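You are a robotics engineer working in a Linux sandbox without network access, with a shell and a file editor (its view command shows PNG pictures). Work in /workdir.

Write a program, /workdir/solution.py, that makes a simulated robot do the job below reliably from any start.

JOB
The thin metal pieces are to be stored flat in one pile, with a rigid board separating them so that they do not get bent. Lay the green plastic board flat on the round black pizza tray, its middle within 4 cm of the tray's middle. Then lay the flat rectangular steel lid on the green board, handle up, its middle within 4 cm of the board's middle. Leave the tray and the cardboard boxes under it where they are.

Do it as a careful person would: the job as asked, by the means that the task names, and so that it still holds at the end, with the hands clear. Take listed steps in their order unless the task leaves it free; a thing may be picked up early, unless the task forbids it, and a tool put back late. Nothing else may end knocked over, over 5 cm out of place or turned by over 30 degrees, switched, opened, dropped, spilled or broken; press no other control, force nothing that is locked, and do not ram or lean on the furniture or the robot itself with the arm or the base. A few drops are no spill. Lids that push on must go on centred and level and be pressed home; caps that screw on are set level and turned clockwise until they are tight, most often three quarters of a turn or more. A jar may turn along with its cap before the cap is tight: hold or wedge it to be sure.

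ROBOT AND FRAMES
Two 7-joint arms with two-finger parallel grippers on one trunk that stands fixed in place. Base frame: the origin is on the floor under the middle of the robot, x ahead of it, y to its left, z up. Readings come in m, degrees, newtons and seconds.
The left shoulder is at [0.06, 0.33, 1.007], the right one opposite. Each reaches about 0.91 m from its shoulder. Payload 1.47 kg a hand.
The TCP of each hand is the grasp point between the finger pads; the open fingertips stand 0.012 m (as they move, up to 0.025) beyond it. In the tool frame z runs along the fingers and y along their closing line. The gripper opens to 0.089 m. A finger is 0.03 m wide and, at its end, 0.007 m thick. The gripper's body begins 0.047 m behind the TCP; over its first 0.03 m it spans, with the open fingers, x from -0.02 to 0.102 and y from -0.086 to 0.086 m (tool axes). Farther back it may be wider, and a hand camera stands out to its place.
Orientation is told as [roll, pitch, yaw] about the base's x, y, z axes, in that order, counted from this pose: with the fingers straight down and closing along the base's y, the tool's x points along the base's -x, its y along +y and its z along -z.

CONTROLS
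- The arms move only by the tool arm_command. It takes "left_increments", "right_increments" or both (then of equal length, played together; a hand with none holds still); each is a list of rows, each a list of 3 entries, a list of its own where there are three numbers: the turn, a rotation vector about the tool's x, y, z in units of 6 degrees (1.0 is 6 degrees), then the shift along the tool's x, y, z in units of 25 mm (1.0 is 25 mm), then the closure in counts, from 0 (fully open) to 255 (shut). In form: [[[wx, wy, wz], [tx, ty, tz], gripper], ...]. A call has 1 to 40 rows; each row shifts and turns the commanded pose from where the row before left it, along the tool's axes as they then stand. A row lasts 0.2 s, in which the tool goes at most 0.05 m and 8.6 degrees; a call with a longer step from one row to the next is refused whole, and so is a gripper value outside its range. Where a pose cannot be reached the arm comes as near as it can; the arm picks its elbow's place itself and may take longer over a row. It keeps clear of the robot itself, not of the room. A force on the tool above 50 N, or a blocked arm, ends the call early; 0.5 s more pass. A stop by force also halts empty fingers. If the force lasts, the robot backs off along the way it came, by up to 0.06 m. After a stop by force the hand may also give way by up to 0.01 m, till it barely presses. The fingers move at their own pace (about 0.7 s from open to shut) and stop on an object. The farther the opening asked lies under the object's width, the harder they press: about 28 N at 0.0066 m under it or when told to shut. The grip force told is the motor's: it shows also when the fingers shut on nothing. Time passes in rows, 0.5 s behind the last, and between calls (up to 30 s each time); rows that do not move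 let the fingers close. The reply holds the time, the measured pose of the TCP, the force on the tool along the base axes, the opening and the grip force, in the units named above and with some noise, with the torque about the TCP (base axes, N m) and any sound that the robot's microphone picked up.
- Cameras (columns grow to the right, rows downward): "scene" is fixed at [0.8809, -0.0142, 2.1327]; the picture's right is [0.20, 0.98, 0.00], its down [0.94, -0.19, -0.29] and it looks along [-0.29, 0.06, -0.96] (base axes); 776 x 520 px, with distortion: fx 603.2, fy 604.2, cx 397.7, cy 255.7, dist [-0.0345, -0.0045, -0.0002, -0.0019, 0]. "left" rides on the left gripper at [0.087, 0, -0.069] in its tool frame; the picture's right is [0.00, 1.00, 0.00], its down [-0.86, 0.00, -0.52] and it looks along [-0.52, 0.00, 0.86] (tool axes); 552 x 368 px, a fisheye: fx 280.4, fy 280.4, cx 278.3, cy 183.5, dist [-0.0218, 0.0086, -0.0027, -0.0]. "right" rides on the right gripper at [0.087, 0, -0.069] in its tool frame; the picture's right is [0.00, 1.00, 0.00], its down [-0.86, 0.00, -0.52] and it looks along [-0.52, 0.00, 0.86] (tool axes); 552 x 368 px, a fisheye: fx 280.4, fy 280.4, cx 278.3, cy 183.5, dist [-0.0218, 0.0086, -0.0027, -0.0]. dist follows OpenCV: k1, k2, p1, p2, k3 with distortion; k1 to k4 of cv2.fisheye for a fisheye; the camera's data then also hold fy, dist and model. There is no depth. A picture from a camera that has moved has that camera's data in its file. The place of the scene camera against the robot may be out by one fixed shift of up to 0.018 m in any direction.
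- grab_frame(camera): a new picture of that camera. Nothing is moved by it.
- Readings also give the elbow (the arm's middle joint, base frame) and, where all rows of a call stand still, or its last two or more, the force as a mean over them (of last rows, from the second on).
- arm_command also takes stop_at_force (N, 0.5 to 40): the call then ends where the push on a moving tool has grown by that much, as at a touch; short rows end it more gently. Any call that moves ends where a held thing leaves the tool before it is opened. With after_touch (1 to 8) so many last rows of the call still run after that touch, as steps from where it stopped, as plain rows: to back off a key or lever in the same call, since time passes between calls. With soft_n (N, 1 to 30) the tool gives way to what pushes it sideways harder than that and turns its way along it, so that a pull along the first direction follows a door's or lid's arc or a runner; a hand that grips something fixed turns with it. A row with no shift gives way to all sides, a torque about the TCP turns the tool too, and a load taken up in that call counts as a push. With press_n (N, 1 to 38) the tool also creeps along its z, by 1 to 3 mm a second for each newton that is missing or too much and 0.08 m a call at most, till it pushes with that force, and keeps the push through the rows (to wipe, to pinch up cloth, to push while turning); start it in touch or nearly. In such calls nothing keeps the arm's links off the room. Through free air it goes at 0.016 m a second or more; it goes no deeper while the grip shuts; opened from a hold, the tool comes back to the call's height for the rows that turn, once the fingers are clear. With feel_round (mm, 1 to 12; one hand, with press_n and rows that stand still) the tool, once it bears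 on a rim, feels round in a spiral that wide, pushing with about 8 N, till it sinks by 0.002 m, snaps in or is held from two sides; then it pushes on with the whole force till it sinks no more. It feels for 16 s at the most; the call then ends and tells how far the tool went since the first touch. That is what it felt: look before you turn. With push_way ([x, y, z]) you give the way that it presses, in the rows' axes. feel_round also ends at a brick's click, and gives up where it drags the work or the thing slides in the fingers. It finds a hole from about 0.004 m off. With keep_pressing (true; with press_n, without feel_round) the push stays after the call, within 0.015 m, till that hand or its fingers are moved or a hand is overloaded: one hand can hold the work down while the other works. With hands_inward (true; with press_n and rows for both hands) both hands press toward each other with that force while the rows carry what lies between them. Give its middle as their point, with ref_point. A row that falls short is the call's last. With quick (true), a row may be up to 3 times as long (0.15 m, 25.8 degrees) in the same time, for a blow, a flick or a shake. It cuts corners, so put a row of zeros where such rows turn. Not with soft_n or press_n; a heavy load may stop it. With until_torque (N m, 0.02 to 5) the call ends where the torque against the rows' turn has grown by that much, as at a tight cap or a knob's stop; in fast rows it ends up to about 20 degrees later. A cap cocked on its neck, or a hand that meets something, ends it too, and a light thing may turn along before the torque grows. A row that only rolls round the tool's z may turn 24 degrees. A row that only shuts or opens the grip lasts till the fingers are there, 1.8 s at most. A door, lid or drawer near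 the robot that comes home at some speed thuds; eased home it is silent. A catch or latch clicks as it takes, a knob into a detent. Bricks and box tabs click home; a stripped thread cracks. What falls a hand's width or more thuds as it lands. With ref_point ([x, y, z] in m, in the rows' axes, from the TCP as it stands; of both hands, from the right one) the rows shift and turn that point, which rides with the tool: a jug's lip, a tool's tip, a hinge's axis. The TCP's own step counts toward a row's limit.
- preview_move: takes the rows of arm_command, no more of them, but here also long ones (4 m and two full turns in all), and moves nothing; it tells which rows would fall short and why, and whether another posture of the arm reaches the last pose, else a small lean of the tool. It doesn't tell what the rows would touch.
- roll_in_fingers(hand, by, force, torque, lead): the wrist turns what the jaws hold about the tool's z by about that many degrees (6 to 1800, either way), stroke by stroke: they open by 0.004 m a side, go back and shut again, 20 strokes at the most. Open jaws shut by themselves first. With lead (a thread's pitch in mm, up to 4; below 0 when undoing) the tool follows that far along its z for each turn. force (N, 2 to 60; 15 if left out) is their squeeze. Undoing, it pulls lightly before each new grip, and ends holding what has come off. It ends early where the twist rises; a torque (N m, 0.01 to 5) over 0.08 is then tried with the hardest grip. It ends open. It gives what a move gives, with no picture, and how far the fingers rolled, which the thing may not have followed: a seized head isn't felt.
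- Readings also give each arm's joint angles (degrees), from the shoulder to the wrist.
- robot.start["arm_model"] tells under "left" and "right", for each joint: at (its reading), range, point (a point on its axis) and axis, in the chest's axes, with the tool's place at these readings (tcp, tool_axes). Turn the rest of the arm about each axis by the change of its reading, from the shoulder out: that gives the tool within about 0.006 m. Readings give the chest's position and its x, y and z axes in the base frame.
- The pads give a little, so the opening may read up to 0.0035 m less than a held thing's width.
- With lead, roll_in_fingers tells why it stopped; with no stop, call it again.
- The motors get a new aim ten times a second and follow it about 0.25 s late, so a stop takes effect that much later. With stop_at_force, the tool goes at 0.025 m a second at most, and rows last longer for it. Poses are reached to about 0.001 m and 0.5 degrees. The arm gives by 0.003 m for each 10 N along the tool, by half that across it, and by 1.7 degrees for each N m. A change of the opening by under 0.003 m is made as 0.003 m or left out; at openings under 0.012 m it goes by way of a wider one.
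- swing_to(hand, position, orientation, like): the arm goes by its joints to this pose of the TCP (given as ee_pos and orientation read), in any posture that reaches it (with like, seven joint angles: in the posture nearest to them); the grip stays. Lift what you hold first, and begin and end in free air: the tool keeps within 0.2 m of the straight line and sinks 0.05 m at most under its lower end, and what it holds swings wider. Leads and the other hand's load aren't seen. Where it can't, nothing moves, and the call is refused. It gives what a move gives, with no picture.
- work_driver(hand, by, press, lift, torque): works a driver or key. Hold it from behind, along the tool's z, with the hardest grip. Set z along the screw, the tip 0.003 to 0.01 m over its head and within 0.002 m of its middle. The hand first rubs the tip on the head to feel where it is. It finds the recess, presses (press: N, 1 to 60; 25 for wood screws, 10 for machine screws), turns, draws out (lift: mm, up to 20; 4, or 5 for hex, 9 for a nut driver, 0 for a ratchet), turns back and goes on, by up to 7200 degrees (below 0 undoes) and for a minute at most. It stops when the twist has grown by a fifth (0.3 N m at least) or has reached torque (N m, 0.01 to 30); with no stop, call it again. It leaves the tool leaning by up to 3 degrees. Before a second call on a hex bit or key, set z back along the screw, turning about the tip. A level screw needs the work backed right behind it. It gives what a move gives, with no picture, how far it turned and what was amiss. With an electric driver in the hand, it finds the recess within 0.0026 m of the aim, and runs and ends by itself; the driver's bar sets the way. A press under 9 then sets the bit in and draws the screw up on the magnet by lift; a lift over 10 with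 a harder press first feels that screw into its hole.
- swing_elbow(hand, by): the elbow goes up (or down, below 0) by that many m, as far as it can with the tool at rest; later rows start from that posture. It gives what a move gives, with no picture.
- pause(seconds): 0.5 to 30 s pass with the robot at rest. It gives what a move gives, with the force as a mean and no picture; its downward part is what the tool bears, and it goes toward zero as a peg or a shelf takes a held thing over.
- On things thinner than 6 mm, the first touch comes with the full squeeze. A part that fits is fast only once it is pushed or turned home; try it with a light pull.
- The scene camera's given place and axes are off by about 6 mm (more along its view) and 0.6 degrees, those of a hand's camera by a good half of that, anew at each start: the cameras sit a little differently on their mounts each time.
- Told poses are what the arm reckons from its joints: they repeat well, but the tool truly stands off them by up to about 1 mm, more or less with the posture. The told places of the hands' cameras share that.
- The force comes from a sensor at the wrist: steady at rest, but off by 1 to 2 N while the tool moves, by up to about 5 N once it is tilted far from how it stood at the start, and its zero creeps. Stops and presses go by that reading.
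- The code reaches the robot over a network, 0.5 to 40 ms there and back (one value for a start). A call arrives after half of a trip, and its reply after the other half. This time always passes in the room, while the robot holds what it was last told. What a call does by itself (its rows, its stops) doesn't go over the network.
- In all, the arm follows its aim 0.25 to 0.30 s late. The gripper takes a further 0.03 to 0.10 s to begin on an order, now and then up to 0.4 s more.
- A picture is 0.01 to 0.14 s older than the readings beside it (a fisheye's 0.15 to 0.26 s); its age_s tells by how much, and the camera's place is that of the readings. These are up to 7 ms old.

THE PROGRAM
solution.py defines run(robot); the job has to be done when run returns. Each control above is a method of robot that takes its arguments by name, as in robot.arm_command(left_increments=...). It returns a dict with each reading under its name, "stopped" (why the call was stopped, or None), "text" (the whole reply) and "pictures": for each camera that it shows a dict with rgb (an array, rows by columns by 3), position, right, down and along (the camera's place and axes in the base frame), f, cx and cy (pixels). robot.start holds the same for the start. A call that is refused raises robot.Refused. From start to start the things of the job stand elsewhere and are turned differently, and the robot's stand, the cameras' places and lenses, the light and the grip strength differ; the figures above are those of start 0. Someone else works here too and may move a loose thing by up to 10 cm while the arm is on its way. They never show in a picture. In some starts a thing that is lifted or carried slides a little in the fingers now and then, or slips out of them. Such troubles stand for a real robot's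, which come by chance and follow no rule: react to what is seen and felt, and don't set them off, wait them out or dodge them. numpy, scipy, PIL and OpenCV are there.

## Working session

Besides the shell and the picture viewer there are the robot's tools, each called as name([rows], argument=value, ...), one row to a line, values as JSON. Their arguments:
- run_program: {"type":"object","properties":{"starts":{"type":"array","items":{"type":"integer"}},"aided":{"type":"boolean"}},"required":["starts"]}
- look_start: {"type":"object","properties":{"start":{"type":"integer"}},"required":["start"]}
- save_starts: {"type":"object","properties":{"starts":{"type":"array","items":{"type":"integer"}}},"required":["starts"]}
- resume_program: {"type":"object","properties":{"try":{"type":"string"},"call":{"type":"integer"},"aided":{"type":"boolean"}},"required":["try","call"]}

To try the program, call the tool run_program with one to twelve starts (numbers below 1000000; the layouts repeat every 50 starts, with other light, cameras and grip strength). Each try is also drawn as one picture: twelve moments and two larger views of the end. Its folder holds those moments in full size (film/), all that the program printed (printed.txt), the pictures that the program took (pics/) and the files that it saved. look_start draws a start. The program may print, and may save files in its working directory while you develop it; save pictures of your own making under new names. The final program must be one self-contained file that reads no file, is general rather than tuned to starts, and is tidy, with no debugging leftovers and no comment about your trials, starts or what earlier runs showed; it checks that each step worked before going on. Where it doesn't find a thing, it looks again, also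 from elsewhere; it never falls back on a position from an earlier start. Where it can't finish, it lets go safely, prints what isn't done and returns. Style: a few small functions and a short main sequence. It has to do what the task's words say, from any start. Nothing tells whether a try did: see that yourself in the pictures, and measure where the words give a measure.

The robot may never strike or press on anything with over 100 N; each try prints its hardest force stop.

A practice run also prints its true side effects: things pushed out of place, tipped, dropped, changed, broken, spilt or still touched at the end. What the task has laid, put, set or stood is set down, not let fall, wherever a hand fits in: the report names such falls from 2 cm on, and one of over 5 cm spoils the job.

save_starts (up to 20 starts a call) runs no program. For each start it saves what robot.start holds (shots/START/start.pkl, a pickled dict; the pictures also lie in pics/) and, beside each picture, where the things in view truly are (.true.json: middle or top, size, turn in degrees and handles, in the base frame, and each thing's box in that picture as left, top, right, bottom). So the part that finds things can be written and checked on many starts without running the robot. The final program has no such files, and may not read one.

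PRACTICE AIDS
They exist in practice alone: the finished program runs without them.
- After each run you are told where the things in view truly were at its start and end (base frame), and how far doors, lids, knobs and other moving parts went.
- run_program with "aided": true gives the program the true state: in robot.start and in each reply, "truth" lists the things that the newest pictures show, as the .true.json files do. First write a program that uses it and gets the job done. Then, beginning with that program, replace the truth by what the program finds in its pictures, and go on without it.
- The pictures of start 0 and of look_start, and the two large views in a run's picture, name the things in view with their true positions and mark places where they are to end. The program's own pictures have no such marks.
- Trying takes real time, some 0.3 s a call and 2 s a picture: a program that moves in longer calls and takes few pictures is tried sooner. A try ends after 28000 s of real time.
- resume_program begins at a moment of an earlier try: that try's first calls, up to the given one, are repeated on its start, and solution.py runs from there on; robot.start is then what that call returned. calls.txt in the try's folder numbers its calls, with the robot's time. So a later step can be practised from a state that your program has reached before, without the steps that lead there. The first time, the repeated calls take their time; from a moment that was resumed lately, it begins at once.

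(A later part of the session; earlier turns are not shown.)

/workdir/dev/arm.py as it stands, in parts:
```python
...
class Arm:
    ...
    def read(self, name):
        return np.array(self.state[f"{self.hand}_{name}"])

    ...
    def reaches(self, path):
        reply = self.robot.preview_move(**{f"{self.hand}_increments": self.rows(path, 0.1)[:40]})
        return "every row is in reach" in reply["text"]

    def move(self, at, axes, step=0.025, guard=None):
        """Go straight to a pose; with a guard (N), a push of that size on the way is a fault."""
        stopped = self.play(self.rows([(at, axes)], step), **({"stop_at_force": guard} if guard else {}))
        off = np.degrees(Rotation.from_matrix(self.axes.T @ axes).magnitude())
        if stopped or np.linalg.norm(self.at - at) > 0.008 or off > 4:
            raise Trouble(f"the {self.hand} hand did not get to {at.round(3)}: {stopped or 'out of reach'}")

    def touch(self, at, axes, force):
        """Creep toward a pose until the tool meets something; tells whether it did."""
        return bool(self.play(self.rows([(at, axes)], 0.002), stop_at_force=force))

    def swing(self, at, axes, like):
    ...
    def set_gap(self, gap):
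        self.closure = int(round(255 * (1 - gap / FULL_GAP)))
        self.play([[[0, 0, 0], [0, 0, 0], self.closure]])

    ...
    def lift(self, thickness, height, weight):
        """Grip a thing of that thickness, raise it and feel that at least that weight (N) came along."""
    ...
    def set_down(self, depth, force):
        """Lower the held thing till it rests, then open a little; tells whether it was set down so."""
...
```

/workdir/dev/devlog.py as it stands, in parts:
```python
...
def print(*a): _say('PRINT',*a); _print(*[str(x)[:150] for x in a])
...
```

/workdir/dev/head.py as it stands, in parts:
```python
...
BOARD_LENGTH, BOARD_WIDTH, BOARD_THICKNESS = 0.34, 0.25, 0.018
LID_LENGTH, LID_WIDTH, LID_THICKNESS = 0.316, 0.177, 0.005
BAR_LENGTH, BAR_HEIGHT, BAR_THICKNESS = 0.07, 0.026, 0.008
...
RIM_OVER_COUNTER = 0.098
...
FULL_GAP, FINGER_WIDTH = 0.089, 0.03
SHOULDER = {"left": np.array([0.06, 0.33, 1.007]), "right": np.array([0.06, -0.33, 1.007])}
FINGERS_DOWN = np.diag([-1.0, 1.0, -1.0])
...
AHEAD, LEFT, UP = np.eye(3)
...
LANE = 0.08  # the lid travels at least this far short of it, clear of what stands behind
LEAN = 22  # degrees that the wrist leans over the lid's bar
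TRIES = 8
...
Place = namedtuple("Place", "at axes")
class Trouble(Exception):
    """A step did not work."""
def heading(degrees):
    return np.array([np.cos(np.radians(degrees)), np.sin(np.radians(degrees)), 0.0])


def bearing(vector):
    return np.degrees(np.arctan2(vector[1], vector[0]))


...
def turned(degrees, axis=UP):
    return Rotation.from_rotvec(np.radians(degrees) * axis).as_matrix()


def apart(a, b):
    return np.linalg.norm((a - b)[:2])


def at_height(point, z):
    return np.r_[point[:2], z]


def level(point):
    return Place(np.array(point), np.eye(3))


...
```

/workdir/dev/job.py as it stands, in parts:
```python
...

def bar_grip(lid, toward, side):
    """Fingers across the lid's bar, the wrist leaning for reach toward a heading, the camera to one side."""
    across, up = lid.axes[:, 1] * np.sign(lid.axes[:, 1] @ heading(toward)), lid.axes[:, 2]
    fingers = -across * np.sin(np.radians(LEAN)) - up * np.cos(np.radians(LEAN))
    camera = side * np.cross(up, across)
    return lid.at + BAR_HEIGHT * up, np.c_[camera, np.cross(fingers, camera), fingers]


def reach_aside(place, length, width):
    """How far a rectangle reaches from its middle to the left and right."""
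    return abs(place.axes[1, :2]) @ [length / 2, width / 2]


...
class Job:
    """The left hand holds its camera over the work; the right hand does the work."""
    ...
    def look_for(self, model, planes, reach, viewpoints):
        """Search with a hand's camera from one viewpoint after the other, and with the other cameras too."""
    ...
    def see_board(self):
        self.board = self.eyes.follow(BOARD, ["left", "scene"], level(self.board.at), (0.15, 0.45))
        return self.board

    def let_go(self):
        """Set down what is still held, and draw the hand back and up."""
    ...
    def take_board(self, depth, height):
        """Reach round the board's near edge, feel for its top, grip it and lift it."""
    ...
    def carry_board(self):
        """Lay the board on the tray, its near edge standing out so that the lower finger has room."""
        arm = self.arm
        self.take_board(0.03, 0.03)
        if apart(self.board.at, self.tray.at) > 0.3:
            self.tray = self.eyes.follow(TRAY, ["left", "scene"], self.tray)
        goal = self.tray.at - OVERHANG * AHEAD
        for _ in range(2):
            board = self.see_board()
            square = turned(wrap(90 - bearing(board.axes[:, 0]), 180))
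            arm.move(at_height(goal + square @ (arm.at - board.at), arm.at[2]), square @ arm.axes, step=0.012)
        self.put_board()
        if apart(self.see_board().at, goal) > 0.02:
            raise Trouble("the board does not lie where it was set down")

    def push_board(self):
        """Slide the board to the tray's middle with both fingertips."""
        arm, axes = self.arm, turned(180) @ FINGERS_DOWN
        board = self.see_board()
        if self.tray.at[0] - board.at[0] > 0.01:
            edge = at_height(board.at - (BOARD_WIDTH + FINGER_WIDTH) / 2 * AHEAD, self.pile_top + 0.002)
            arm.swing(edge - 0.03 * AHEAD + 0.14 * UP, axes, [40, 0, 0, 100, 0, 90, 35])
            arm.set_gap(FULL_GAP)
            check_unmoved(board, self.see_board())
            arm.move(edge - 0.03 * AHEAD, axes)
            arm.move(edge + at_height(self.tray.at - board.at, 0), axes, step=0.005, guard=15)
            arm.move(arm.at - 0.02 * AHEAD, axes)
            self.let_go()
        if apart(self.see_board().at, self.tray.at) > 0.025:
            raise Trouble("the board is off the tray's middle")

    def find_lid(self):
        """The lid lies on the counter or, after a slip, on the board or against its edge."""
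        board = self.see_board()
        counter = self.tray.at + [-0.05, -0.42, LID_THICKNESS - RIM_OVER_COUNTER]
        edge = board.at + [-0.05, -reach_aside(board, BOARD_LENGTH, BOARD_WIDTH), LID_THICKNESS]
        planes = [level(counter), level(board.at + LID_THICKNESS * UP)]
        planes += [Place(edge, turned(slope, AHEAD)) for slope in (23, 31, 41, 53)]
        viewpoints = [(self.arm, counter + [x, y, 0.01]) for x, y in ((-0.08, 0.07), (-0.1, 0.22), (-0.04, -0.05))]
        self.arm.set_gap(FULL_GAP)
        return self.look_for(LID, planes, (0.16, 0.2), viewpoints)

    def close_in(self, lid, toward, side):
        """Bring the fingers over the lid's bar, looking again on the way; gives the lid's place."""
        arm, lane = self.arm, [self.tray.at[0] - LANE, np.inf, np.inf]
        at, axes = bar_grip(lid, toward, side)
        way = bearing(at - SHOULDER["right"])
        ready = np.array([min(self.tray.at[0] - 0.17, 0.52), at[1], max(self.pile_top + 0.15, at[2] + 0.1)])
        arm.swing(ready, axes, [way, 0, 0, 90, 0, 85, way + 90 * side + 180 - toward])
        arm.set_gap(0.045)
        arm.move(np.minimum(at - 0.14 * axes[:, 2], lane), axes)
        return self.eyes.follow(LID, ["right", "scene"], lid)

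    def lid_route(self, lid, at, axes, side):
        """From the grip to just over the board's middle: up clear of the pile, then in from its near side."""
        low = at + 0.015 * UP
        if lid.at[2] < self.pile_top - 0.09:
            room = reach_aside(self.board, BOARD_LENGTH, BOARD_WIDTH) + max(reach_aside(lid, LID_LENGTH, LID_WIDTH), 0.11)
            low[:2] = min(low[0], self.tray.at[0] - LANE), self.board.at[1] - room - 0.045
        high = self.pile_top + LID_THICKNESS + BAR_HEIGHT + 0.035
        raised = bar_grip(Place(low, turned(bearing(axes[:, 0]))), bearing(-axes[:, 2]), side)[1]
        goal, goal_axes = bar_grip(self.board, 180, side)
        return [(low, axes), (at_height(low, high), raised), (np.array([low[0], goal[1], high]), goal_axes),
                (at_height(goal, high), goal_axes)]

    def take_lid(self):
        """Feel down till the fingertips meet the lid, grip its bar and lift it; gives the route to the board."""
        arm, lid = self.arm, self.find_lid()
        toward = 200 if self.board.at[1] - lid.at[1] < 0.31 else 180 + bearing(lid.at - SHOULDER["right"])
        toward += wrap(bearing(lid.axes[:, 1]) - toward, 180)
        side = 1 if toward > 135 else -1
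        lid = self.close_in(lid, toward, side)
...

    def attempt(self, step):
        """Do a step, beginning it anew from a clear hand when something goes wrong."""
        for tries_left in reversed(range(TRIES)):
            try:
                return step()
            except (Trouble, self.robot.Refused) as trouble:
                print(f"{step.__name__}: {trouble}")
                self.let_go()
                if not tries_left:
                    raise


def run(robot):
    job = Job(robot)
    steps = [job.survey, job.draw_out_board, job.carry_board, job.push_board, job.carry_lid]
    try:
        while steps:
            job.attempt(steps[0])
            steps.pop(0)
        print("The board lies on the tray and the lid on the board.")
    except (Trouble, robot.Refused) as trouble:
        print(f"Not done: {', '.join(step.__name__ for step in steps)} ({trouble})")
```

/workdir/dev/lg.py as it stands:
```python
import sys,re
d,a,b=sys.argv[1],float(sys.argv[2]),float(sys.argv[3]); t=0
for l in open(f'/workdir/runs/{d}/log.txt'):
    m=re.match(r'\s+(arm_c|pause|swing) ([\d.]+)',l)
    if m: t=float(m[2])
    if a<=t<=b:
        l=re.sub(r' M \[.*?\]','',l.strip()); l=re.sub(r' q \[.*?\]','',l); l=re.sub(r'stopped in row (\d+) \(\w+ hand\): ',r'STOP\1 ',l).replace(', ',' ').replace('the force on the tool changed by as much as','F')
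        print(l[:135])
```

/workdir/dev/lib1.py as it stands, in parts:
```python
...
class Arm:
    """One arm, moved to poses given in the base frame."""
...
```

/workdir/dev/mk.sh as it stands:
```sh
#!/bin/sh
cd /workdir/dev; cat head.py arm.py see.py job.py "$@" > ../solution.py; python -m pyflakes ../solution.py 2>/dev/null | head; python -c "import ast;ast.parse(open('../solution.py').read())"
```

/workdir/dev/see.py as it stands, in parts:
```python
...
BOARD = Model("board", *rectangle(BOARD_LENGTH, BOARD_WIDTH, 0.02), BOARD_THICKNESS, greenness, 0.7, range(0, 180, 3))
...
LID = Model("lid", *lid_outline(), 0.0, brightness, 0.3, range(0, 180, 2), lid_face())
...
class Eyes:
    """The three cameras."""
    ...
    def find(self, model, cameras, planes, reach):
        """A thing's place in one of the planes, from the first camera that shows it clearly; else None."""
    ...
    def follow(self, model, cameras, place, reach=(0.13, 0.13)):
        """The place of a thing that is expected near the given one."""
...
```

View /workdir/start0/pics/000_scene.png

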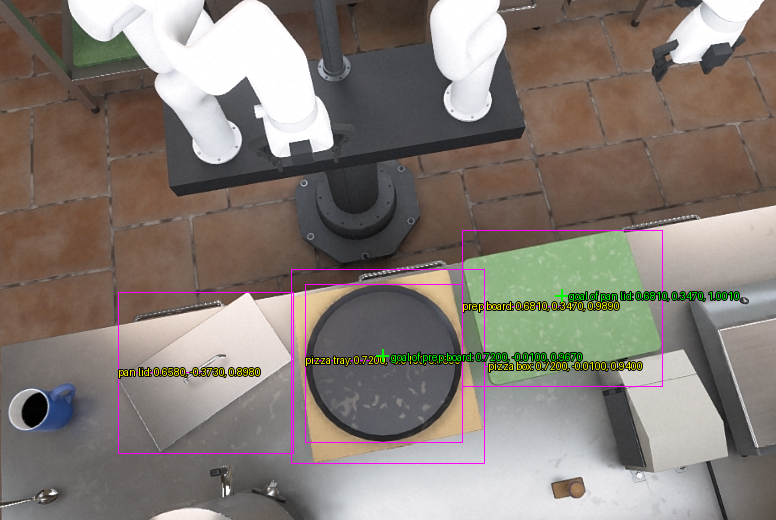

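```bash
cd /workdir/dev; cp job.py job_v1.py; python - <<'E'
s=open('job.py').read()
def rep(a,b):
    global s
    assert s.count(a)==1,a
    s=s.replace(a,b)
i=s.index('def bar_grip'); j=s.index('def reach_aside')
s=s[:i]+'''def facing(place, toward):
    """The same place, turned end for end if that brings its cross axis nearer to a heading."""
    return place if place.axes[:, 1] @ heading(toward) > 0 else Place(place.at, place.axes @ turned(180))


def bar_grip(side, tilt):
    """The tool's axes in the lid's frame: camera to one side, wrist leaning over the bar and tilted along it."""
    return turned(-LEAN, AHEAD) @ turned(tilt, LEFT) @ turned(90 - 90 * side) @ FINGERS_DOWN


def on_bar(lid, grip, short=0.0):
    """The pose of the hand in that grip on the lid's bar, or that far short of it."""
    axes = lid.axes @ grip
    return lid.at + BAR_HEIGHT * lid.axes[:, 2] - short * axes[:, 2], axes


'''+s[j:]
i=s.index('    def find_lid'); j=s.index('    def attempt')
s=s[:i]+'''    def find_lid(self):
        """The lid lies on the counter or, after a slip, on the board or against its edge."""
        board = self.board = self.eyes.find(BOARD, ["left", "scene"], [self.board], (0.12, 0.12)) or self.board
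        counter = self.tray.at + [-0.05, -0.42, LID_THICKNESS - RIM_OVER_COUNTER]
        edge = board.at + [-0.05, -reach_aside(board, BOARD_LENGTH, BOARD_WIDTH), LID_THICKNESS]
        planes = [level(counter), level(board.at + LID_THICKNESS * UP)]
        planes += [Place(edge, turned(slope, AHEAD)) for slope in (23, 31, 41, 53)]
        spots = counter + [[-0.08, 0.07, 0.01], [-0.1, 0.22, 0.01], [-0.04, -0.05, 0.01]]
        self.arm.set_gap(FULL_GAP)
        lid = self.look_for(LID, planes, (0.16, 0.2), [(self.arm, spot) for spot in spots])
        beside_pile = board.at[1] - lid.at[1] < 0.31
        return facing(lid, 200 if beside_pile else bearing(SHOULDER["right"] - lid.at))

    def lid_route(self, lid, grip, at):
        """From the grip to just over the board's middle: up clear of the pile, then in from its near side."""
        low, board = at + 0.015 * UP, facing(self.board, 180)
        if lid.at[2] < self.pile_top - 0.09:
            room = reach_aside(board, BOARD_LENGTH, BOARD_WIDTH) + max(reach_aside(lid, LID_LENGTH, LID_WIDTH), 0.11)
            low[:2] = min(low[0], self.tray.at[0] - LANE), board.at[1] - room - 0.045
        high = self.pile_top + LID_THICKNESS + BAR_HEIGHT + 0.035
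        return [(low, lid.axes @ grip), (at_height(low, high), turned(bearing(lid.axes[:, 0])) @ grip),
                (np.array([low[0], board.at[1], high]), board.axes @ grip),
                (at_height(board.at, high), board.axes @ grip)]

    def hover_over(self, lid):
        """Bring the open fingers near the lid's bar in a grip that reaches all the way; gives that grip."""
        arm, lane = self.arm, [self.tray.at[0] - LANE, np.inf, np.inf]
        toward, way = bearing(lid.axes[:, 1]) % 360, bearing(lid.at - SHOULDER["right"])
        side = 1 if toward > 135 else -1
        at, axes = on_bar(lid, bar_grip(side, 0))
        ready = np.array([min(self.tray.at[0] - 0.17, 0.52), at[1], max(self.pile_top + 0.15, at[2] + 0.1)])
        arm.swing(ready, axes, [way, 0, 0, 90, 0, 85, way + 90 * side + 180 - toward])
        arm.set_gap(0.045)
        for tilt in np.array([0, 12, 24]) * np.sign((SHOULDER["right"] - lid.at) @ lid.axes[:, 0]):
            grip = bar_grip(side, tilt)
            hover, axes = on_bar(lid, grip, 0.14)
            path = [(np.minimum(hover, lane), axes), on_bar(lid, grip, -0.025)] + self.lid_route(lid, grip, at)
            if arm.reaches(path):
                arm.move(*path[0])
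                return grip
        raise Trouble("the lid is out of reach")

    def take_lid(self):
        """Feel down till the fingertips meet the lid, grip its bar and lift it; gives the route to the board."""
        arm, lid = self.arm, self.find_lid()
        grip = self.hover_over(lid)
        lid = facing(self.eyes.follow(LID, ["right", "scene"], lid), bearing(lid.axes[:, 1]))
        arm.move(*on_bar(lid, grip, 0.05), guard=5)
        arm.touch(*on_bar(lid, grip, 0.012), 3)
        arm.move(arm.at - 0.003 * arm.axes[:, 2], arm.axes)
        arm.set_gap(0.016)
        arm.touch(*on_bar(lid, grip, -0.025), 3)
        arm.move(arm.at + 0.002 * lid.axes[:, 2], arm.axes)
        route = self.lid_route(lid, grip, arm.at)
        arm.lift(BAR_THICKNESS, 0.015, 1.2)
        return route

    def carry_lid(self):
        """Lay the lid on the middle of the board, their long sides in line."""
        for pose in self.take_lid():
            self.arm.move(*pose, step=0.012)
        if not self.arm.set_down(0.06, 4):
            raise Trouble("the lid was not set down on the board")
        self.let_go()
        lid = self.eyes.follow(LID, ["left", "scene"], Place(self.board.at + LID_THICKNESS * UP, self.board.axes))
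        if apart(lid.at, self.see_board().at) > 0.025:
            raise Trouble("the lid is off the board's middle")

    def check_board(self):
        if apart(self.see_board().at, self.tray.at) > 0.03:
            raise Trouble("the board is off the tray's middle")

'''+s[j:]
rep('''        if apart(self.see_board().at, self.tray.at) > 0.025:
            raise Trouble("the board is off the tray's middle")

    def find_lid''','''        self.check_board()

    def find_lid''')
rep("self.take_board(0.03, 0.03)","self.take_board(0.03, 0.04)")
i=s.index('    def attempt')
s=s[:i]+'''    def attempt(self, step):
        """Do a step, beginning it anew from a clear hand when something goes wrong; tells whether it worked."""
        for _ in range(TRIES):
            try:
                step()
                return True
            except (Trouble, self.robot.Refused) as trouble:
                print(f"Trouble: {trouble}")
                self.let_go()
        return False


def run(robot):
    job = Job(robot)
    steps = [("find the board and the tray", job.survey),
             ("draw the board forward", job.draw_out_board),
             ("lay the board on the tray", job.carry_board),
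             ("push it to the tray's middle", job.push_board),
             ("lay the lid on the board", job.carry_lid),
             ("check the pile", job.check_board)]
    while steps and job.attempt(steps[0][1]):
        steps.pop(0)
    if steps:
        print("Not done:", "; ".join(words for words, _ in steps))
    else:
        print("The board lies on the tray and the lid on the board.")
'''
open('job.py','w').write(s)
E
cat > k6.py <<'E'
import numpy as np
src=open('head.py').read()+open('arm.py').read()+open('see.py').read()
old={}; exec(src+open('job_v1.py').read(),old)
exec(src+open('job.py').read())
for yaw,toward,side in ((10,100,-1),(100,190,1),(10,280,1)):
    lid=Place(np.array([.6,-.4,.88]),turned(yaw))
    a=old['bar_grip'](lid,toward,side); b=on_bar(facing(lid,toward),bar_grip(side,0))
    print(abs(a[0]-b[0]).max(),abs(a[1]-b[1]).max(), (-bar_grip(side,20)[:,2]).round(2), bar_grip(side,20)[:,1].round(2))
E
python k6.py
```

```text
0.0 1.3877787807814457e-16 [0.34 0.35 0.87] [-0.   -0.93  0.37]
0.0 0.0 [0.34 0.35 0.87] [ 0.    0.93 -0.37]
0.0 1.1102230246251565e-16 [0.34 0.35 0.87] [ 0.    0.93 -0.37]
```

```bash
cd /workdir/dev; cat > far.py <<'E'

# dev: first put the lid far back with the tilted grip, then let the program fetch it
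_take=Job.take_lid; _n=[0]; _reach=Arm.reaches; _k=[0]
def _r(self,path):
    _k[0]+=1
    return _k[0]>2 and _reach(self,path)
Arm.reaches=_r
def _t(self):
    r=_take(self); _n[0]+=1
    if _n[0]==1:
        a=self.arm
        a.move(at_height(self.tray.at+[-.06,-.47,0],a.at[2]),a.axes,step=.012,guard=4)
        a.move(at_height(self.tray.at+[.04,-.48,0],a.at[2]),a.axes,step=.012,guard=4)
        raise Trouble('dev far')
    return r
Job.take_lid=_t
E
./mk.sh devlog.py far.py
```

```text
(no output)
```

run_program(starts=[78,69], aided=true)

```text
start 78: the program ran to its end; ended at 202 s after 119 calls; force stops 0; side effects: none; picture: runs/020_start78/film.png
truly, at the start (base frame, m): prep board middle [0.68, 0.247, 0.989], turned 91.0 degrees; pizza tray middle [0.72, -0.11, 0.969], turned 90.0 degrees; pan lid middle [0.664, -0.528, 0.898], turned -94.0 degrees
truly, at the end (base frame, m): prep board middle [0.724, -0.106, 0.986], turned 90.0 degrees; pizza tray middle [0.722, -0.11, 0.969], turned 90.0 degrees; pan lid middle [0.736, -0.096, 1.013], turned 0.0 degrees; pizza box middle [0.721, -0.11, 0.94], turned 90.0 degrees; pizza box middle [0.72, -0.11, 0.9], turned 90.0 degrees; small steel pan middle [0.688, 0.25, 0.93], turned 90.0 degrees; cup drawer middle [0.663, -0.03, 0.734], slid to 0.0 (shut 0.0, open 0.32)
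truly, parts that move: cup drawer slides from 0 (shut) to 320 (open) mm: 0 at the start, 0 to 0 on the way, 0 at the end; label printer roll cover turns from 0 (shut) to 100 (open) degrees: 0 at the start, 0 to 0 on the way, 0 at the end; label scale tare button slides from 0 (shut) to 2 (open) mm: -0 at the start, -0 to -0 on the way, -0 at the end; ramekin drawer slides from 0 (shut) to 320 (open) mm: 0 at the start, 0 to 0 on the way, 0 at the end; label printer print button slides from 0 (shut) to 4 (open) mm: -0 at the start, -0 to -0 on the way, -0 at the end; water urn tap lever turns from 0 (shut) to 60 (open) degrees: 0 at the start, 0 to 0 on the way, 0 at the end; water urn heat dial turns from 180 (shut) to 0 (open) degrees: 180 at the start, 180 to 180 on the way, 180 at the end; garnish drawer slides from 0 (shut) to 320 (open) mm: 0 at the start, 0 to 0 on the way, 0 at the end
Trouble: dev far
The board lies on the tray and the lid on the board.

start 69: the program ran to its end; ended at 210 s after 118 calls; force stops 0; side effects: none; picture: runs/020_start69/film.png
truly, at the start (base frame, m): prep board middle [0.681, 0.297, 0.989], turned 91.0 degrees; pizza tray middle [0.72, -0.06, 0.969], turned 90.0 degrees; pan lid middle [0.66, -0.456, 0.898], turned 107.0 degrees; pizza box middle [0.72, -0.06, 0.94], turned 90.0 degrees
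truly, at the end (base frame, m): prep board middle [0.724, -0.057, 0.986], turned 90.0 degrees; pizza tray middle [0.722, -0.06, 0.969], turned 90.0 degrees; pan lid middle [0.728, -0.049, 1.013], turned -179.0 degrees; pizza box middle [0.721, -0.06, 0.94], turned 90.0 degrees; pizza box middle [0.72, -0.06, 0.9], turned 90.0 degrees; small steel pan middle [0.688, 0.3, 0.93], turned 90.0 degrees; cup drawer middle [0.663, 0.02, 0.734], slid to 0.0 (shut 0.0, open 0.32)
truly, parts that move: cup drawer slides from 0 (shut) to 320 (open) mm: 0 at the start, 0 to 0 on the way, 0 at the end; label printer roll cover turns from 0 (shut) to 100 (open) degrees: 0 at the start, 0 to 0 on the way, 0 at the end; label scale tare button slides from 0 (shut) to 2 (open) mm: -0 at the start, -0 to -0 on the way, -0 at the end; ramekin drawer slides from 0 (shut) to 320 (open) mm: 0 at the start, 0 to 0 on the way, 0 at the end; label printer print button slides from 0 (shut) to 4 (open) mm: -0 at the start, -0 to -0 on the way, -0 at the end; water urn tap lever turns from 0 (shut) to 60 (open) degrees: 0 at the start, 0 to 0 on the way, 0 at the end; water urn heat dial turns from 180 (shut) to 0 (open) degrees: 180 at the start, 180 to 180 on the way, 180 at the end; garnish drawer slides from 0 (shut) to 320 (open) mm: 0 at the start, 0 to 0 on the way, 0 at the end
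Trouble: dev far
The board lies on the tray and the lid on the board.
```

```bash
cd /workdir; python dev/lg.py 020_start78 104 260 | grep -v "lid 0\.[0-3]"
```

```text
swing 106.0 r [0.5203 -0.526 1.1435] F [-1.3 -0.4 1.4] gap 0.0884 0.1
arm_c 107.7 r [0.5203 -0.526 1.1437] F [-0.7 -0.6 1.5] gap 0.0444 0.0
preview every row is in reach
arm_c 109.7 r [0.6164 -0.4724 1.0308] F [-1.5 1.4 2.3] gap 0.0444 0.1
see#22 right lid 0.83 [0.673 -0.522 0.883] yaw -6 tilt 0 err [9 6 -2] -1.9 true [0.664 -0.528 0.898] tilt 0
arm_c 114.3 r [0.6537 -0.5027 0.9498] F [-1.4 1.4 2.0] gap 0.0444 0.1
arm_c 118.6 r [0.668 -0.5162 0.9205] F [-1.4 1.4 2.2] gap 0.0444 0.0
arm_c 119.4 r [0.6671 -0.5149 0.9226] F [-1.6 1.2 2.3] gap 0.0444 0.1
arm_c 120.3 r [0.6671 -0.5153 0.9231] F [-1.3 0.2 3.0] gap 0.0156 0.2
arm_c 121.6 r [0.6687 -0.5161 0.92] F [-1.8 1.1 1.9] gap 0.0156 0.2 STOP4 F was asked; the commanded
arm_c 122.4 r [0.6689 -0.5158 0.9224] F [-1.7 1.1 1.8] gap 0.0156 0.0
pause 123.5 r [0.6688 -0.5159 0.9222] F [-1.5 1.1 2.0] gap 0.0156 0.1
arm_c 124.4 r [0.6687 -0.5163 0.9226] F [-1.7 0.1 2.7] gap 0.0079 28.4
arm_c 125.8 r [0.6682 -0.5162 0.937] F [-1.5 1.3 -0.2] gap 0.0079 28.1
pause 126.9 r [0.6682 -0.5163 0.9369] F [-1.5 1.2 -0.1] gap 0.0079 27.8
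arm_c 129.9 r [0.6652 -0.5765 0.9372] F [-1.4 1.3 -0.1] gap 0.0079 28.3
arm_c 134.5 r [0.7639 -0.5865 0.9366] F [-1.7 0.9 -0.3] gap 0.0079 28.0
PRINT Trouble: dev far
pause 135.6 r [0.764 -0.5867 0.9369] F [-1.6 1.2 -0.3] gap 0.0079 28.0
arm_c 138.4 r [0.7653 -0.5872 0.9225] F [-1.7 1.3 1.9] gap 0.0079 28.0 STOP11 F was asked; the commanded
pause 139.5 r [0.7648 -0.5866 0.9225] F [-1.6 0.8 2.1] gap 0.0079 27.5
arm_c 140.4 r [0.7648 -0.5866 0.9225] F [-1.6 1.2 2.0] gap 0.0224 0.1
arm_c 145.9 r [0.5004 -0.5584 1.1335] F [-1.7 1.1 1.8] gap 0.0224 0.0
see#23 left board 0.97 [0.729 -0.105 0.992] yaw -90 tilt 0 err [5 1 -3] 0.1 true [0.724 -0.106 0.986] tilt 0
arm_c 147.5 r [0.5002 -0.5584 1.1339] F [-1.7 1.0 2.0] gap 0.0889 0.1
swing 148.7 r [0.5513 -0.457 1.1903] F [-1.1 2.1 0.5] gap 0.0889 0.0
see#24 right lid 0.83 [0.772 -0.586 0.88] yaw -7 tilt 0 err [11 5 -5] -0.9 true [0.761 -0.591 0.898] tilt 1
see#24 right lid -0.15 [0.693 -0.124 1.001] yaw 90 tilt 0 err [-68 467 116] -84.2 true [0.761 -0.591 0.898] tilt 1
swing 151.9 r [0.5202 -0.5867 1.1435] F [-0.3 -0.5 1.1] gap 0.0889 0.0
arm_c 153.1 r [0.5202 -0.5862 1.1432] F [-0.5 -0.5 1.2] gap 0.0451 0.0
preview right hand would fall short: row 5 (row 5: the arm is stretched; short by 0.047 m and 0.0 degrees; another posture of the arm r
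preview every row is in reach
arm_c 155.3 r [0.6456 -0.5315 1.0338] F [-1.5 0.1 1.6] gap 0.0451 0.1
see#25 right lid 0.57 [0.756 -0.584 0.884] yaw -6 tilt 0 err [-5 7 -1] 0.3 true [0.761 -0.591 0.898] tilt 1
arm_c 161.5 r [0.7475 -0.5656 0.9548] F [-1.4 0.3 1.4] gap 0.0451 0.1
arm_c 165.8 r [0.7542 -0.5802 0.9203] F [-1.4 0.6 1.6] gap 0.0451 0.1
arm_c 166.6 r [0.7533 -0.5789 0.923] F [-1.4 0.3 1.7] gap 0.0451 0.0
arm_c 167.5 r [0.7535 -0.579 0.9236] F [-1.2 -0.4 2.5] gap 0.0165 0.2
arm_c 168.6 r [0.7536 -0.579 0.9223] F [-1.5 0.4 1.5] gap 0.0165 0.2 STOP3 F was asked; the commanded
arm_c 169.4 r [0.7536 -0.5789 0.9248] F [-1.0 0.5 1.5] gap 0.0165 0.0
pause 170.5 r [0.7535 -0.579 0.9245] F [-1.1 0.6 1.5] gap 0.0165 0.0
arm_c 171.7 r [0.7536 -0.5795 0.9254] F [-1.5 -0.6 2.9] gap 0.0079 27.5
arm_c 173.0 r [0.7531 -0.5794 0.9394] F [-1.3 0.6 -0.9] gap 0.0079 27.7
pause 174.1 r [0.753 -0.5794 0.9393] F [-1.3 0.7 -0.8] gap 0.0079 28.4
arm_c 177.9 r [0.6455 -0.4308 0.9402] F [-1.2 0.2 -0.8] gap 0.0079 27.8
arm_c 180.4 r [0.644 -0.4303 1.0603] F [-1.2 0.2 -1.0] gap 0.0079 28.3
arm_c 187.4 r [0.6447 -0.1056 1.0595] F [-0.1 1.4 -2.6] gap 0.0079 27.7
arm_c 190.1 r [0.7282 -0.1051 1.0601] F [-0.4 1.9 -2.4] gap 0.0079 27.8
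arm_c 193.3 r [0.7292 -0.105 1.041] F [-0.6 1.9 -1.4] gap 0.0079 28.7 STOP13 F was asked; the commanded
pause 194.4 r [0.7294 -0.1049 1.041] F [-0.4 2.0 -2.2] gap 0.0079 28.0
arm_c 195.5 r [0.7294 -0.1049 1.041] F [-0.3 1.7 -0.4] gap 0.022 0.2
pause 196.7 r [0.7294 -0.1049 1.0411] F [-0.1 1.9 -0.4] gap 0.022 0.1
arm_c 201.2 r [0.4989 -0.1202 1.1337] F [-0.1 1.7 -0.6] gap 0.022 0.0
see#26 left lid 0.72 [0.739 -0.095 1.0] yaw 90 tilt 0 err [3 1 0] -0.2 true [0.736 -0.096 1.013] tilt 1
see#27 left board 0.99 [0.729 -0.106 0.992] yaw -90 tilt 0 err [5 0 -3] 0.1 true [0.724 -0.106 0.986] tilt 0
see#28 left board 0.98 [0.729 -0.106 0.992] yaw -90 tilt 0 err [5 0 -3] 0.1 true [0.724 -0.106 0.986] tilt 0
PRINT The board lies on the tray and the lid on the board.
```

```bash
cd /workdir; for d in runs/014_* runs/018_* runs/020_*; do echo -n "$(basename $d): "; grep -E "arm_c.* gap 0\.01[56].*stopped" $d/log.txt | awk '{printf "%s ", $6}'; echo; done; python dev/lg.py 020_start69 150 175 | grep -v "lid 0\.[0-3]"
```

```text
014_start58: 0.9133] 1.0279] 
014_start59: 0.9122] 0.9128] 0.974] 
014_start61: 0.918] 0.9724] 
014_start62: 0.9141] 0.9168] 
014_start63: 0.914] 0.9759] 
014_start65: 0.9124] 0.9771] 
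018_start51: 0.9137] 
018_start53: 0.9134] 
018_start54: 0.9139] 
018_start56: 0.9121] 
018_start60: 0.9124] 0.9168] 
018_start62: 0.914] 0.9142] 
018_start63: 0.9136] 
018_start73: 0.9135] 1.029] 
018_start75: 0.9133] 
018_start78: 0.9203] 
020_start69: 0.9165] 0.9131] 
020_start78: 0.92] 0.9223] 
arm_c 151.6 r [0.5003 -0.522 1.1305] F [0.1 0.1 -0.3] gap 0.0221 0.0
see#23 left board 0.97 [0.726 -0.054 0.994] yaw -89 tilt 0 err [2 3 -1] 0.6 true [0.724 -0.057 0.986] tilt 0
arm_c 153.2 r [0.5004 -0.522 1.1307] F [0.0 0.0 -0.3] gap 0.0888 0.1
swing 154.8 r [0.5483 -0.4063 1.1883] F [0.3 -0.5 -0.1] gap 0.0888 0.0
see#24 right lid 0.84 [0.765 -0.539 0.877] yaw 18 tilt 0 err [-2 -2 -8] 0.4 true [0.767 -0.537 0.898] tilt 1
see#24 right lid -0.11 [0.686 -0.084 1.013] yaw -89 tilt 0 err [-81 453 128] 72.5 true [0.767 -0.537 0.898] tilt 1
see#24 right lid -0.01 [0.7 -0.342 0.94] yaw 4 tilt 15 err [-67 195 55] -14.2 true [0.767 -0.537 0.898] tilt 1
see#24 right lid -0.02 [0.624 -0.384 0.897] yaw 86 tilt 41 err [-143 153 12] 68.4 true [0.767 -0.537 0.898] tilt 1
swing 158.1 r [0.5197 -0.5399 1.1417] F [-0.4 -0.6 -0.6] gap 0.0888 0.0
arm_c 159.3 r [0.5198 -0.5392 1.1419] F [0.2 0.1 -0.4] gap 0.0451 0.0
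preview every row is in reach
arm_c 161.5 r [0.6419 -0.4886 1.0327] F [-0.1 -0.2 -0.5] gap 0.0451 0.1
see#25 right lid 0.81 [0.765 -0.545 0.88] yaw 17 tilt 0 err [-2 -8 -5] -0.5 true [0.767 -0.537 0.898] tilt 1
arm_c 168.3 r [0.7601 -0.5265 0.9516] F [0.0 -0.1 -0.2] gap 0.0451 0.1
arm_c 172.7 r [0.7645 -0.5416 0.9168] F [-0.3 0.1 0.2] gap 0.0451 0.2
arm_c 173.5 r [0.7635 -0.54 0.9189] F [0.1 0.2 -0.3] gap 0.0451 0.0
arm_c 174.7 r [0.7638 -0.5392 0.9189] F [0.1 0.1 -0.5] gap 0.0163 0.1
```

```bash
cd /workdir/dev; python - <<'E'
s=open('job.py').read()
a='''        arm.set_gap(0.016)
        arm.touch(*on_bar(lid, grip, -0.025), 3)
        arm.move(arm.at + 0.002 * lid.axes[:, 2], arm.axes)
'''
b='''        for gap in (0.014, 0.024):  # centre the bar between the fingers, then free it again
            arm.set_gap(gap)
        arm.touch(*on_bar(lid, grip, -0.025), 3)
'''
assert a in s
open('job.py','w').write(s.replace(a,b))
E
cat > blind.py <<'E'

# dev: the scene camera shows nothing
_pic=Eyes.picture
def _p(self,camera):
    p=_pic(self,camera)
    return dict(p,rgb=np.random.default_rng(0).integers(100,110,p['rgb'].shape).astype(np.uint8)) if camera=='scene' else p
Eyes.picture=_p
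E
./mk.sh devlog.py blind.py
```

```text
(no output)
```

run_program(starts=[78,61,60], aided=true)

```text
start 78: the program ran to its end; ended at 158 s after 96 calls; force stops 0; side effects: none; picture: runs/021_start78/film.png
truly, at the start (base frame, m): prep board middle [0.68, 0.247, 0.989], turned 91.0 degrees; pizza tray middle [0.72, -0.11, 0.969], turned 90.0 degrees; pan lid middle [0.664, -0.528, 0.898], turned -94.0 degrees
truly, at the end (base frame, m): prep board middle [0.725, -0.106, 0.986], turned 90.0 degrees; pizza tray middle [0.722, -0.11, 0.969], turned 90.0 degrees; pan lid middle [0.732, -0.116, 1.013], turned -1.0 degrees; pizza box middle [0.721, -0.11, 0.94], turned 90.0 degrees; pizza box middle [0.72, -0.11, 0.9], turned 90.0 degrees; small steel pan middle [0.688, 0.25, 0.93], turned 90.0 degrees; cup drawer middle [0.663, -0.03, 0.734], slid to 0.0 (shut 0.0, open 0.32); label printer print button middle [0.803, 0.35, 0.955], slid to -0.0 (shut 0.0, open 0.004)
truly, parts that move: cup drawer slides from 0 (shut) to 320 (open) mm: 0 at the start, 0 to 0 on the way, 0 at the end; label printer roll cover turns from 0 (shut) to 100 (open) degrees: 0 at the start, 0 to 0 on the way, 0 at the end; label scale tare button slides from 0 (shut) to 2 (open) mm: -0 at the start, -0 to -0 on the way, -0 at the end; ramekin drawer slides from 0 (shut) to 320 (open) mm: 0 at the start, 0 to 0 on the way, 0 at the end; label printer print button slides from 0 (shut) to 4 (open) mm: -0 at the start, -0 to -0 on the way, -0 at the end; water urn tap lever turns from 0 (shut) to 60 (open) degrees: 0 at the start, 0 to 0 on the way, 0 at the end; water urn heat dial turns from 180 (shut) to 0 (open) degrees: 180 at the start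, 180 to 180 on the way, 180 at the end; garnish drawer slides from 0 (shut) to 320 (open) mm: 0 at the start, 0 to 0 on the way, 0 at the end
The board lies on the tray and the lid on the board.

start 61: the program ran to its end; ended at 211 s after 128 calls; force stops 0; side effects: none; picture: runs/021_start61/film.png
truly, at the start (base frame, m): prep board middle [0.63, 0.347, 0.989], turned 91.0 degrees; pizza tray middle [0.67, -0.01, 0.969], turned 90.0 degrees; pan lid middle [0.616, -0.383, 0.898], turned -8.0 degrees; pizza box middle [0.67, -0.01, 0.94], turned 90.0 degrees; pizza box middle [0.67, -0.01, 0.9], turned 90.0 degrees
truly, at the end (base frame, m): prep board middle [0.672, -0.005, 0.986], turned 90.0 degrees; pizza tray middle [0.672, -0.01, 0.969], turned 90.0 degrees; pan lid middle [0.676, 0.0, 1.013], turned 0.0 degrees; pizza box middle [0.671, -0.01, 0.94], turned 90.0 degrees; pizza box middle [0.67, -0.01, 0.9], turned 90.0 degrees; small steel pan middle [0.638, 0.35, 0.93], turned 90.0 degrees; cup drawer middle [0.613, 0.07, 0.734], slid to 0.0 (shut 0.0, open 0.32); label printer print button middle [0.753, 0.45, 0.955], slid to -0.0 (shut 0.0, open 0.004)
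truly, parts that move: water urn tap lever turns from 0 (shut) to 60 (open) degrees: 0 at the start, 0 to 0 on the way, 0 at the end; label printer print button slides from 0 (shut) to 4 (open) mm: -0 at the start, -0 to -0 on the way, -0 at the end; cup drawer slides from 0 (shut) to 320 (open) mm: 0 at the start, 0 to 0 on the way, 0 at the end; label printer roll cover turns from 0 (shut) to 100 (open) degrees: 0 at the start, 0 to 0 on the way, 0 at the end; water urn heat dial turns from 180 (shut) to 0 (open) degrees: 180 at the start, 180 to 180 on the way, 180 at the end; garnish drawer slides from 0 (shut) to 320 (open) mm: 0 at the start, 0 to 0 on the way, 0 at the end
Trouble: the board does not lie where it was set down
Trouble: the right hand did not get to [0.476 0.011 0.915]: stopped in row 4 (right hand): the force on the tool changed by as much as was asked; the 
The board lies on the tray and the lid on the board.

start 60: the program ran to its end; ended at 188 s after 115 calls; force stops 0; side effects: none; picture: runs/021_start60/film.png
truly, at the start (base frame, m): prep board middle [0.58, 0.347, 0.989], turned 91.0 degrees; pizza tray middle [0.62, -0.01, 0.969], turned 90.0 degrees; pan lid middle [0.558, -0.303, 0.898], turned -90.0 degrees; pizza box middle [0.62, -0.01, 0.94], turned 90.0 degrees; pizza box middle [0.62, -0.01, 0.9], turned 90.0 degrees
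truly, at the end (base frame, m): prep board middle [0.622, -0.008, 0.986], turned 90.0 degrees; pizza tray middle [0.622, -0.01, 0.969], turned 90.0 degrees; pan lid middle [0.626, -0.019, 1.013], turned 0.0 degrees; pizza box middle [0.621, -0.01, 0.94], turned 90.0 degrees; pizza box middle [0.62, -0.01, 0.9], turned 90.0 degrees; small steel pan middle [0.588, 0.35, 0.93], turned 90.0 degrees; cup drawer middle [0.563, 0.07, 0.734], slid to 0.0 (shut 0.0, open 0.32); water urn tap lever middle [0.765, -0.32, 1.053], turned to 0.0 degrees (shut 0.0, open 60.0); label printer print button middle [0.703, 0.45, 0.955], slid to -0.0 (shut 0.0, open 0.004); water urn heat dial middle [0.812, -0.26, 0.931], turned to 180.0 degrees (shut 180.0, open 0.0)
truly, parts that move: water urn tap lever turns from 0 (shut) to 60 (open) degrees: 0 at the start, 0 to 0 on the way, 0 at the end; label printer print button slides from 0 (shut) to 4 (open) mm: -0 at the start, -0 to -0 on the way, -0 at the end; cup drawer slides from 0 (shut) to 320 (open) mm: 0 at the start, 0 to 0 on the way, 0 at the end; label printer roll cover turns from 0 (shut) to 100 (open) degrees: 0 at the start, 0 to 0 on the way, 0 at the end; water urn heat dial turns from 180 (shut) to 0 (open) degrees: 180 at the start, 180 to 180 on the way, 180 at the end; garnish drawer slides from 0 (shut) to 320 (open) mm: 0 at the start, 0 to 0 on the way, 0 at the end
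Trouble: the fingers closed to 0.0000 m, not to 0.008 m
The board lies on the tray and the lid on the board.
```

```bash
cd /workdir; for s in 78 61 60; do python dev/lg.py 021_start$s 0 13 | cut -c1-120; grep -E "arm_c.* gap 0\.02[34].*stopped" -A2 runs/021_start$s/log.txt | sed -E 's/ M \[[^]]*\]//; s/ q .*//'; echo; done
```

```text
see#0 scene tray 0.00 [0.859 -0.459 0.992] yaw 0 tilt 0 err [139 -349 14] 0.0 true [0.72 -0.11 0.969] tilt 0
swing 3.7 r [0.4861 -0.2994 1.2878] F [-1.0 1.9 0.8] gap 0.0889 0.1
see#1 right tray 0.86 [0.726 -0.106 0.977] yaw 2 tilt 0 err [6 4 -1] 0.0 true [0.72 -0.11 0.969] tilt 0
see#2 scene board 0.00 [0.569 -0.361 0.986] yaw -67 tilt 0 err [-111 -608 -12] 22.5 true [0.68 0.247 0.989] tilt 0
swing 4.9 r [0.4861 -0.2996 1.2878] F [-1.1 2.1 0.8] gap 0.0889 0.1
see#3 right board 0.80 [0.687 0.257 0.997] yaw -89 tilt 0 err [7 10 -1] -0.0 true [0.68 0.247 0.989] tilt 0
swing 8.4 l [0.5822 0.1664 1.297] F [0.7 -0.2 0.2] gap 0.0889 0.0
see#4 left tray 0.74 [0.725 -0.107 0.977] yaw 2 tilt 0 err [5 3 -1] 0.0 true [0.72 -0.11 0.969] tilt 0
see#5 left board 0.99 [0.685 0.249 0.998] yaw -89 tilt 0 err [5 2 0] -0.3 true [0.68 0.247 0.989] tilt 0
see#6 scene tray 0.00 [0.74 -0.086 0.978] yaw 2 tilt 0 err [20 24 0] 0.0 true [0.72 -0.11 0.969] tilt 0
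see#7 left board 0.99 [0.685 0.249 0.998] yaw -89 tilt 0 err [5 2 0] -0.4 true [0.68 0.247 0.989] tilt 0
see#8 left board 0.99 [0.685 0.25 0.998] yaw -89 tilt 0 err [5 3 0] -0.4 true [0.68 0.247 0.989] tilt 0
swing 12.1 r [0.5145 0.1443 1.1087] F [-2.3 3.6 2.7] gap 0.0889 0.1
   arm_c 127.0 r [0.6737, -0.5208, 0.9144] F [-1.1, -0.4, 1.5] gap 0.0235 0.0
   pause 128.1 r [0.6733, -0.5198, 0.9147] F [-0.8, 0.0, 1.2] gap 0.0235 0.0
   arm_c 129.3 r [0.6734, -0.5204, 0.9151] F [-0.6, -1.5, 2.8] gap 0.0077 28.3

see#0 scene tray 0.00 [0.503 0.693 0.99] yaw -0 tilt 0 err [-167 703 12] 0.0 true [0.67 -0.01 0.969] tilt 0
swing 3.8 r [0.4856 -0.2999 1.2887] F [-0.4 0.0 -0.3] gap 0.0887 0.0
see#1 right tray 0.79 [0.674 -0.006 0.978] yaw 1 tilt 0 err [4 4 0] 0.0 true [0.67 -0.01 0.969] tilt 0
see#2 scene board 0.00 [0.646 0.666 0.99] yaw -54 tilt 0 err [16 319 -8] 34.6 true [0.63 0.347 0.989] tilt 0
swing 5.0 r [0.4858 -0.2999 1.2884] F [-0.6 0.2 -0.4] gap 0.0887 0.1
see#3 right board 0.55 [0.629 0.371 0.984] yaw -88 tilt 0 err [-1 24 -14] 1.2 true [0.63 0.347 0.989] tilt 0
swing 9.0 l [0.5304 0.2777 1.2827] F [0.2 -0.7 0.7] gap 0.0887 0.1
see#4 left tray 0.82 [0.672 -0.008 0.971] yaw 2 tilt 0 err [2 2 -7] 0.0 true [0.67 -0.01 0.969] tilt 0
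see#5 left board 0.98 [0.631 0.349 0.992] yaw -89 tilt 0 err [1 2 -6] 0.0 true [0.63 0.347 0.989] tilt 0
see#6 scene tray 0.00 [0.712 -0.011 0.971] yaw 2 tilt 0 err [42 -1 -7] 0.0 true [0.67 -0.01 0.969] tilt 0
see#7 left board 0.99 [0.631 0.349 0.992] yaw -89 tilt 0 err [1 2 -6] -0.1 true [0.63 0.347 0.989] tilt 0
see#8 left board 0.99 [0.631 0.349 0.992] yaw -89 tilt 0 err [1 2 -6] -0.1 true [0.63 0.347 0.989] tilt 0
swing 12.9 r [0.4635 0.1761 1.1028] F [-2.3 0.6 -1.4] gap 0.0887 0.1
   arm_c 181.3 r [0.6182, -0.3907, 0.9145] F [-0.3, 0.0, -0.7] gap 0.024 0.1
   pause 182.4 r [0.6182, -0.3907, 0.9145] F [-0.2, 0.3, -0.7] gap 0.024 0.1
   arm_c 183.6 r [0.618, -0.3907, 0.914] F [-0.8, 0.2, -0.9] gap 0.0077 28.7

see#0 scene tray 0.00 [0.569 -0.02 0.989] yaw 0 tilt 0 err [-51 -10 11] 0.0 true [0.62 -0.01 0.969] tilt 0
swing 3.7 r [0.4859 -0.3 1.2886] F [-0.6 -0.1 0.3] gap 0.0888 0.1
see#1 right tray 0.89 [0.625 -0.005 0.969] yaw -0 tilt 0 err [5 5 -9] 0.0 true [0.62 -0.01 0.969] tilt 0
see#2 scene board 0.00 [0.471 -0.109 0.985] yaw -42 tilt 0 err [-109 -456 -13] 47.1 true [0.58 0.347 0.989] tilt 0
swing 4.9 r [0.4859 -0.2999 1.2885] F [-0.6 0.0 0.5] gap 0.0888 0.1
see#3 right board 0.51 [0.593 0.37 0.976] yaw 90 tilt 0 err [13 23 -22] -1.1 true [0.58 0.347 0.989] tilt 0
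swing 8.8 l [0.4815 0.2774 1.2758] F [0.4 -0.4 -0.8] gap 0.0888 0.0
see#4 left tray 0.86 [0.622 -0.012 0.971] yaw -0 tilt 0 err [2 -2 -7] 0.0 true [0.62 -0.01 0.969] tilt 0
see#5 left board 0.99 [0.581 0.345 0.993] yaw -89 tilt 0 err [1 -2 -5] -0.2 true [0.58 0.347 0.989] tilt 0
see#6 scene tray 0.00 [0.578 -0.029 0.971] yaw -1 tilt 0 err [-42 -19 -7] 0.0 true [0.62 -0.01 0.969] tilt 0
see#7 left board 0.99 [0.581 0.345 0.993] yaw -89 tilt 0 err [1 -2 -5] -0.1 true [0.58 0.347 0.989] tilt 0
see#8 left board 1.00 [0.581 0.345 0.993] yaw -89 tilt 0 err [1 -2 -5] -0.1 true [0.58 0.347 0.989] tilt 0
swing 12.4 r [0.4141 0.1745 1.1042] F [-3.0 -0.7 2.1] gap 0.0888 0.1
   arm_c 128.5 r [0.5568, -0.3011, 0.914] F [-0.3, 0.2, 1.6] gap 0.0236 0.1
   pause 129.6 r [0.5568, -0.3012, 0.914] F [-0.3, 0.3, 1.2] gap 0.0236 0.0
   arm_c 130.5 r [0.5568, -0.3012, 0.914] F [-0.2, 0.2, 1.0] gap 0.0 22.3
--
   arm_c 159.7 r [0.5856, -0.3471, 0.9146] F [0.1, -0.2, -0.9] gap 0.0244 0.0
   pause 160.8 r [0.5857, -0.3469, 0.9146] F [0.2, -0.1, -0.9] gap 0.0244 0.1
   arm_c 161.9 r [0.5858, -0.3473, 0.9152] F [0.1, -0.9, 0.5] gap 0.0076 27.8
```

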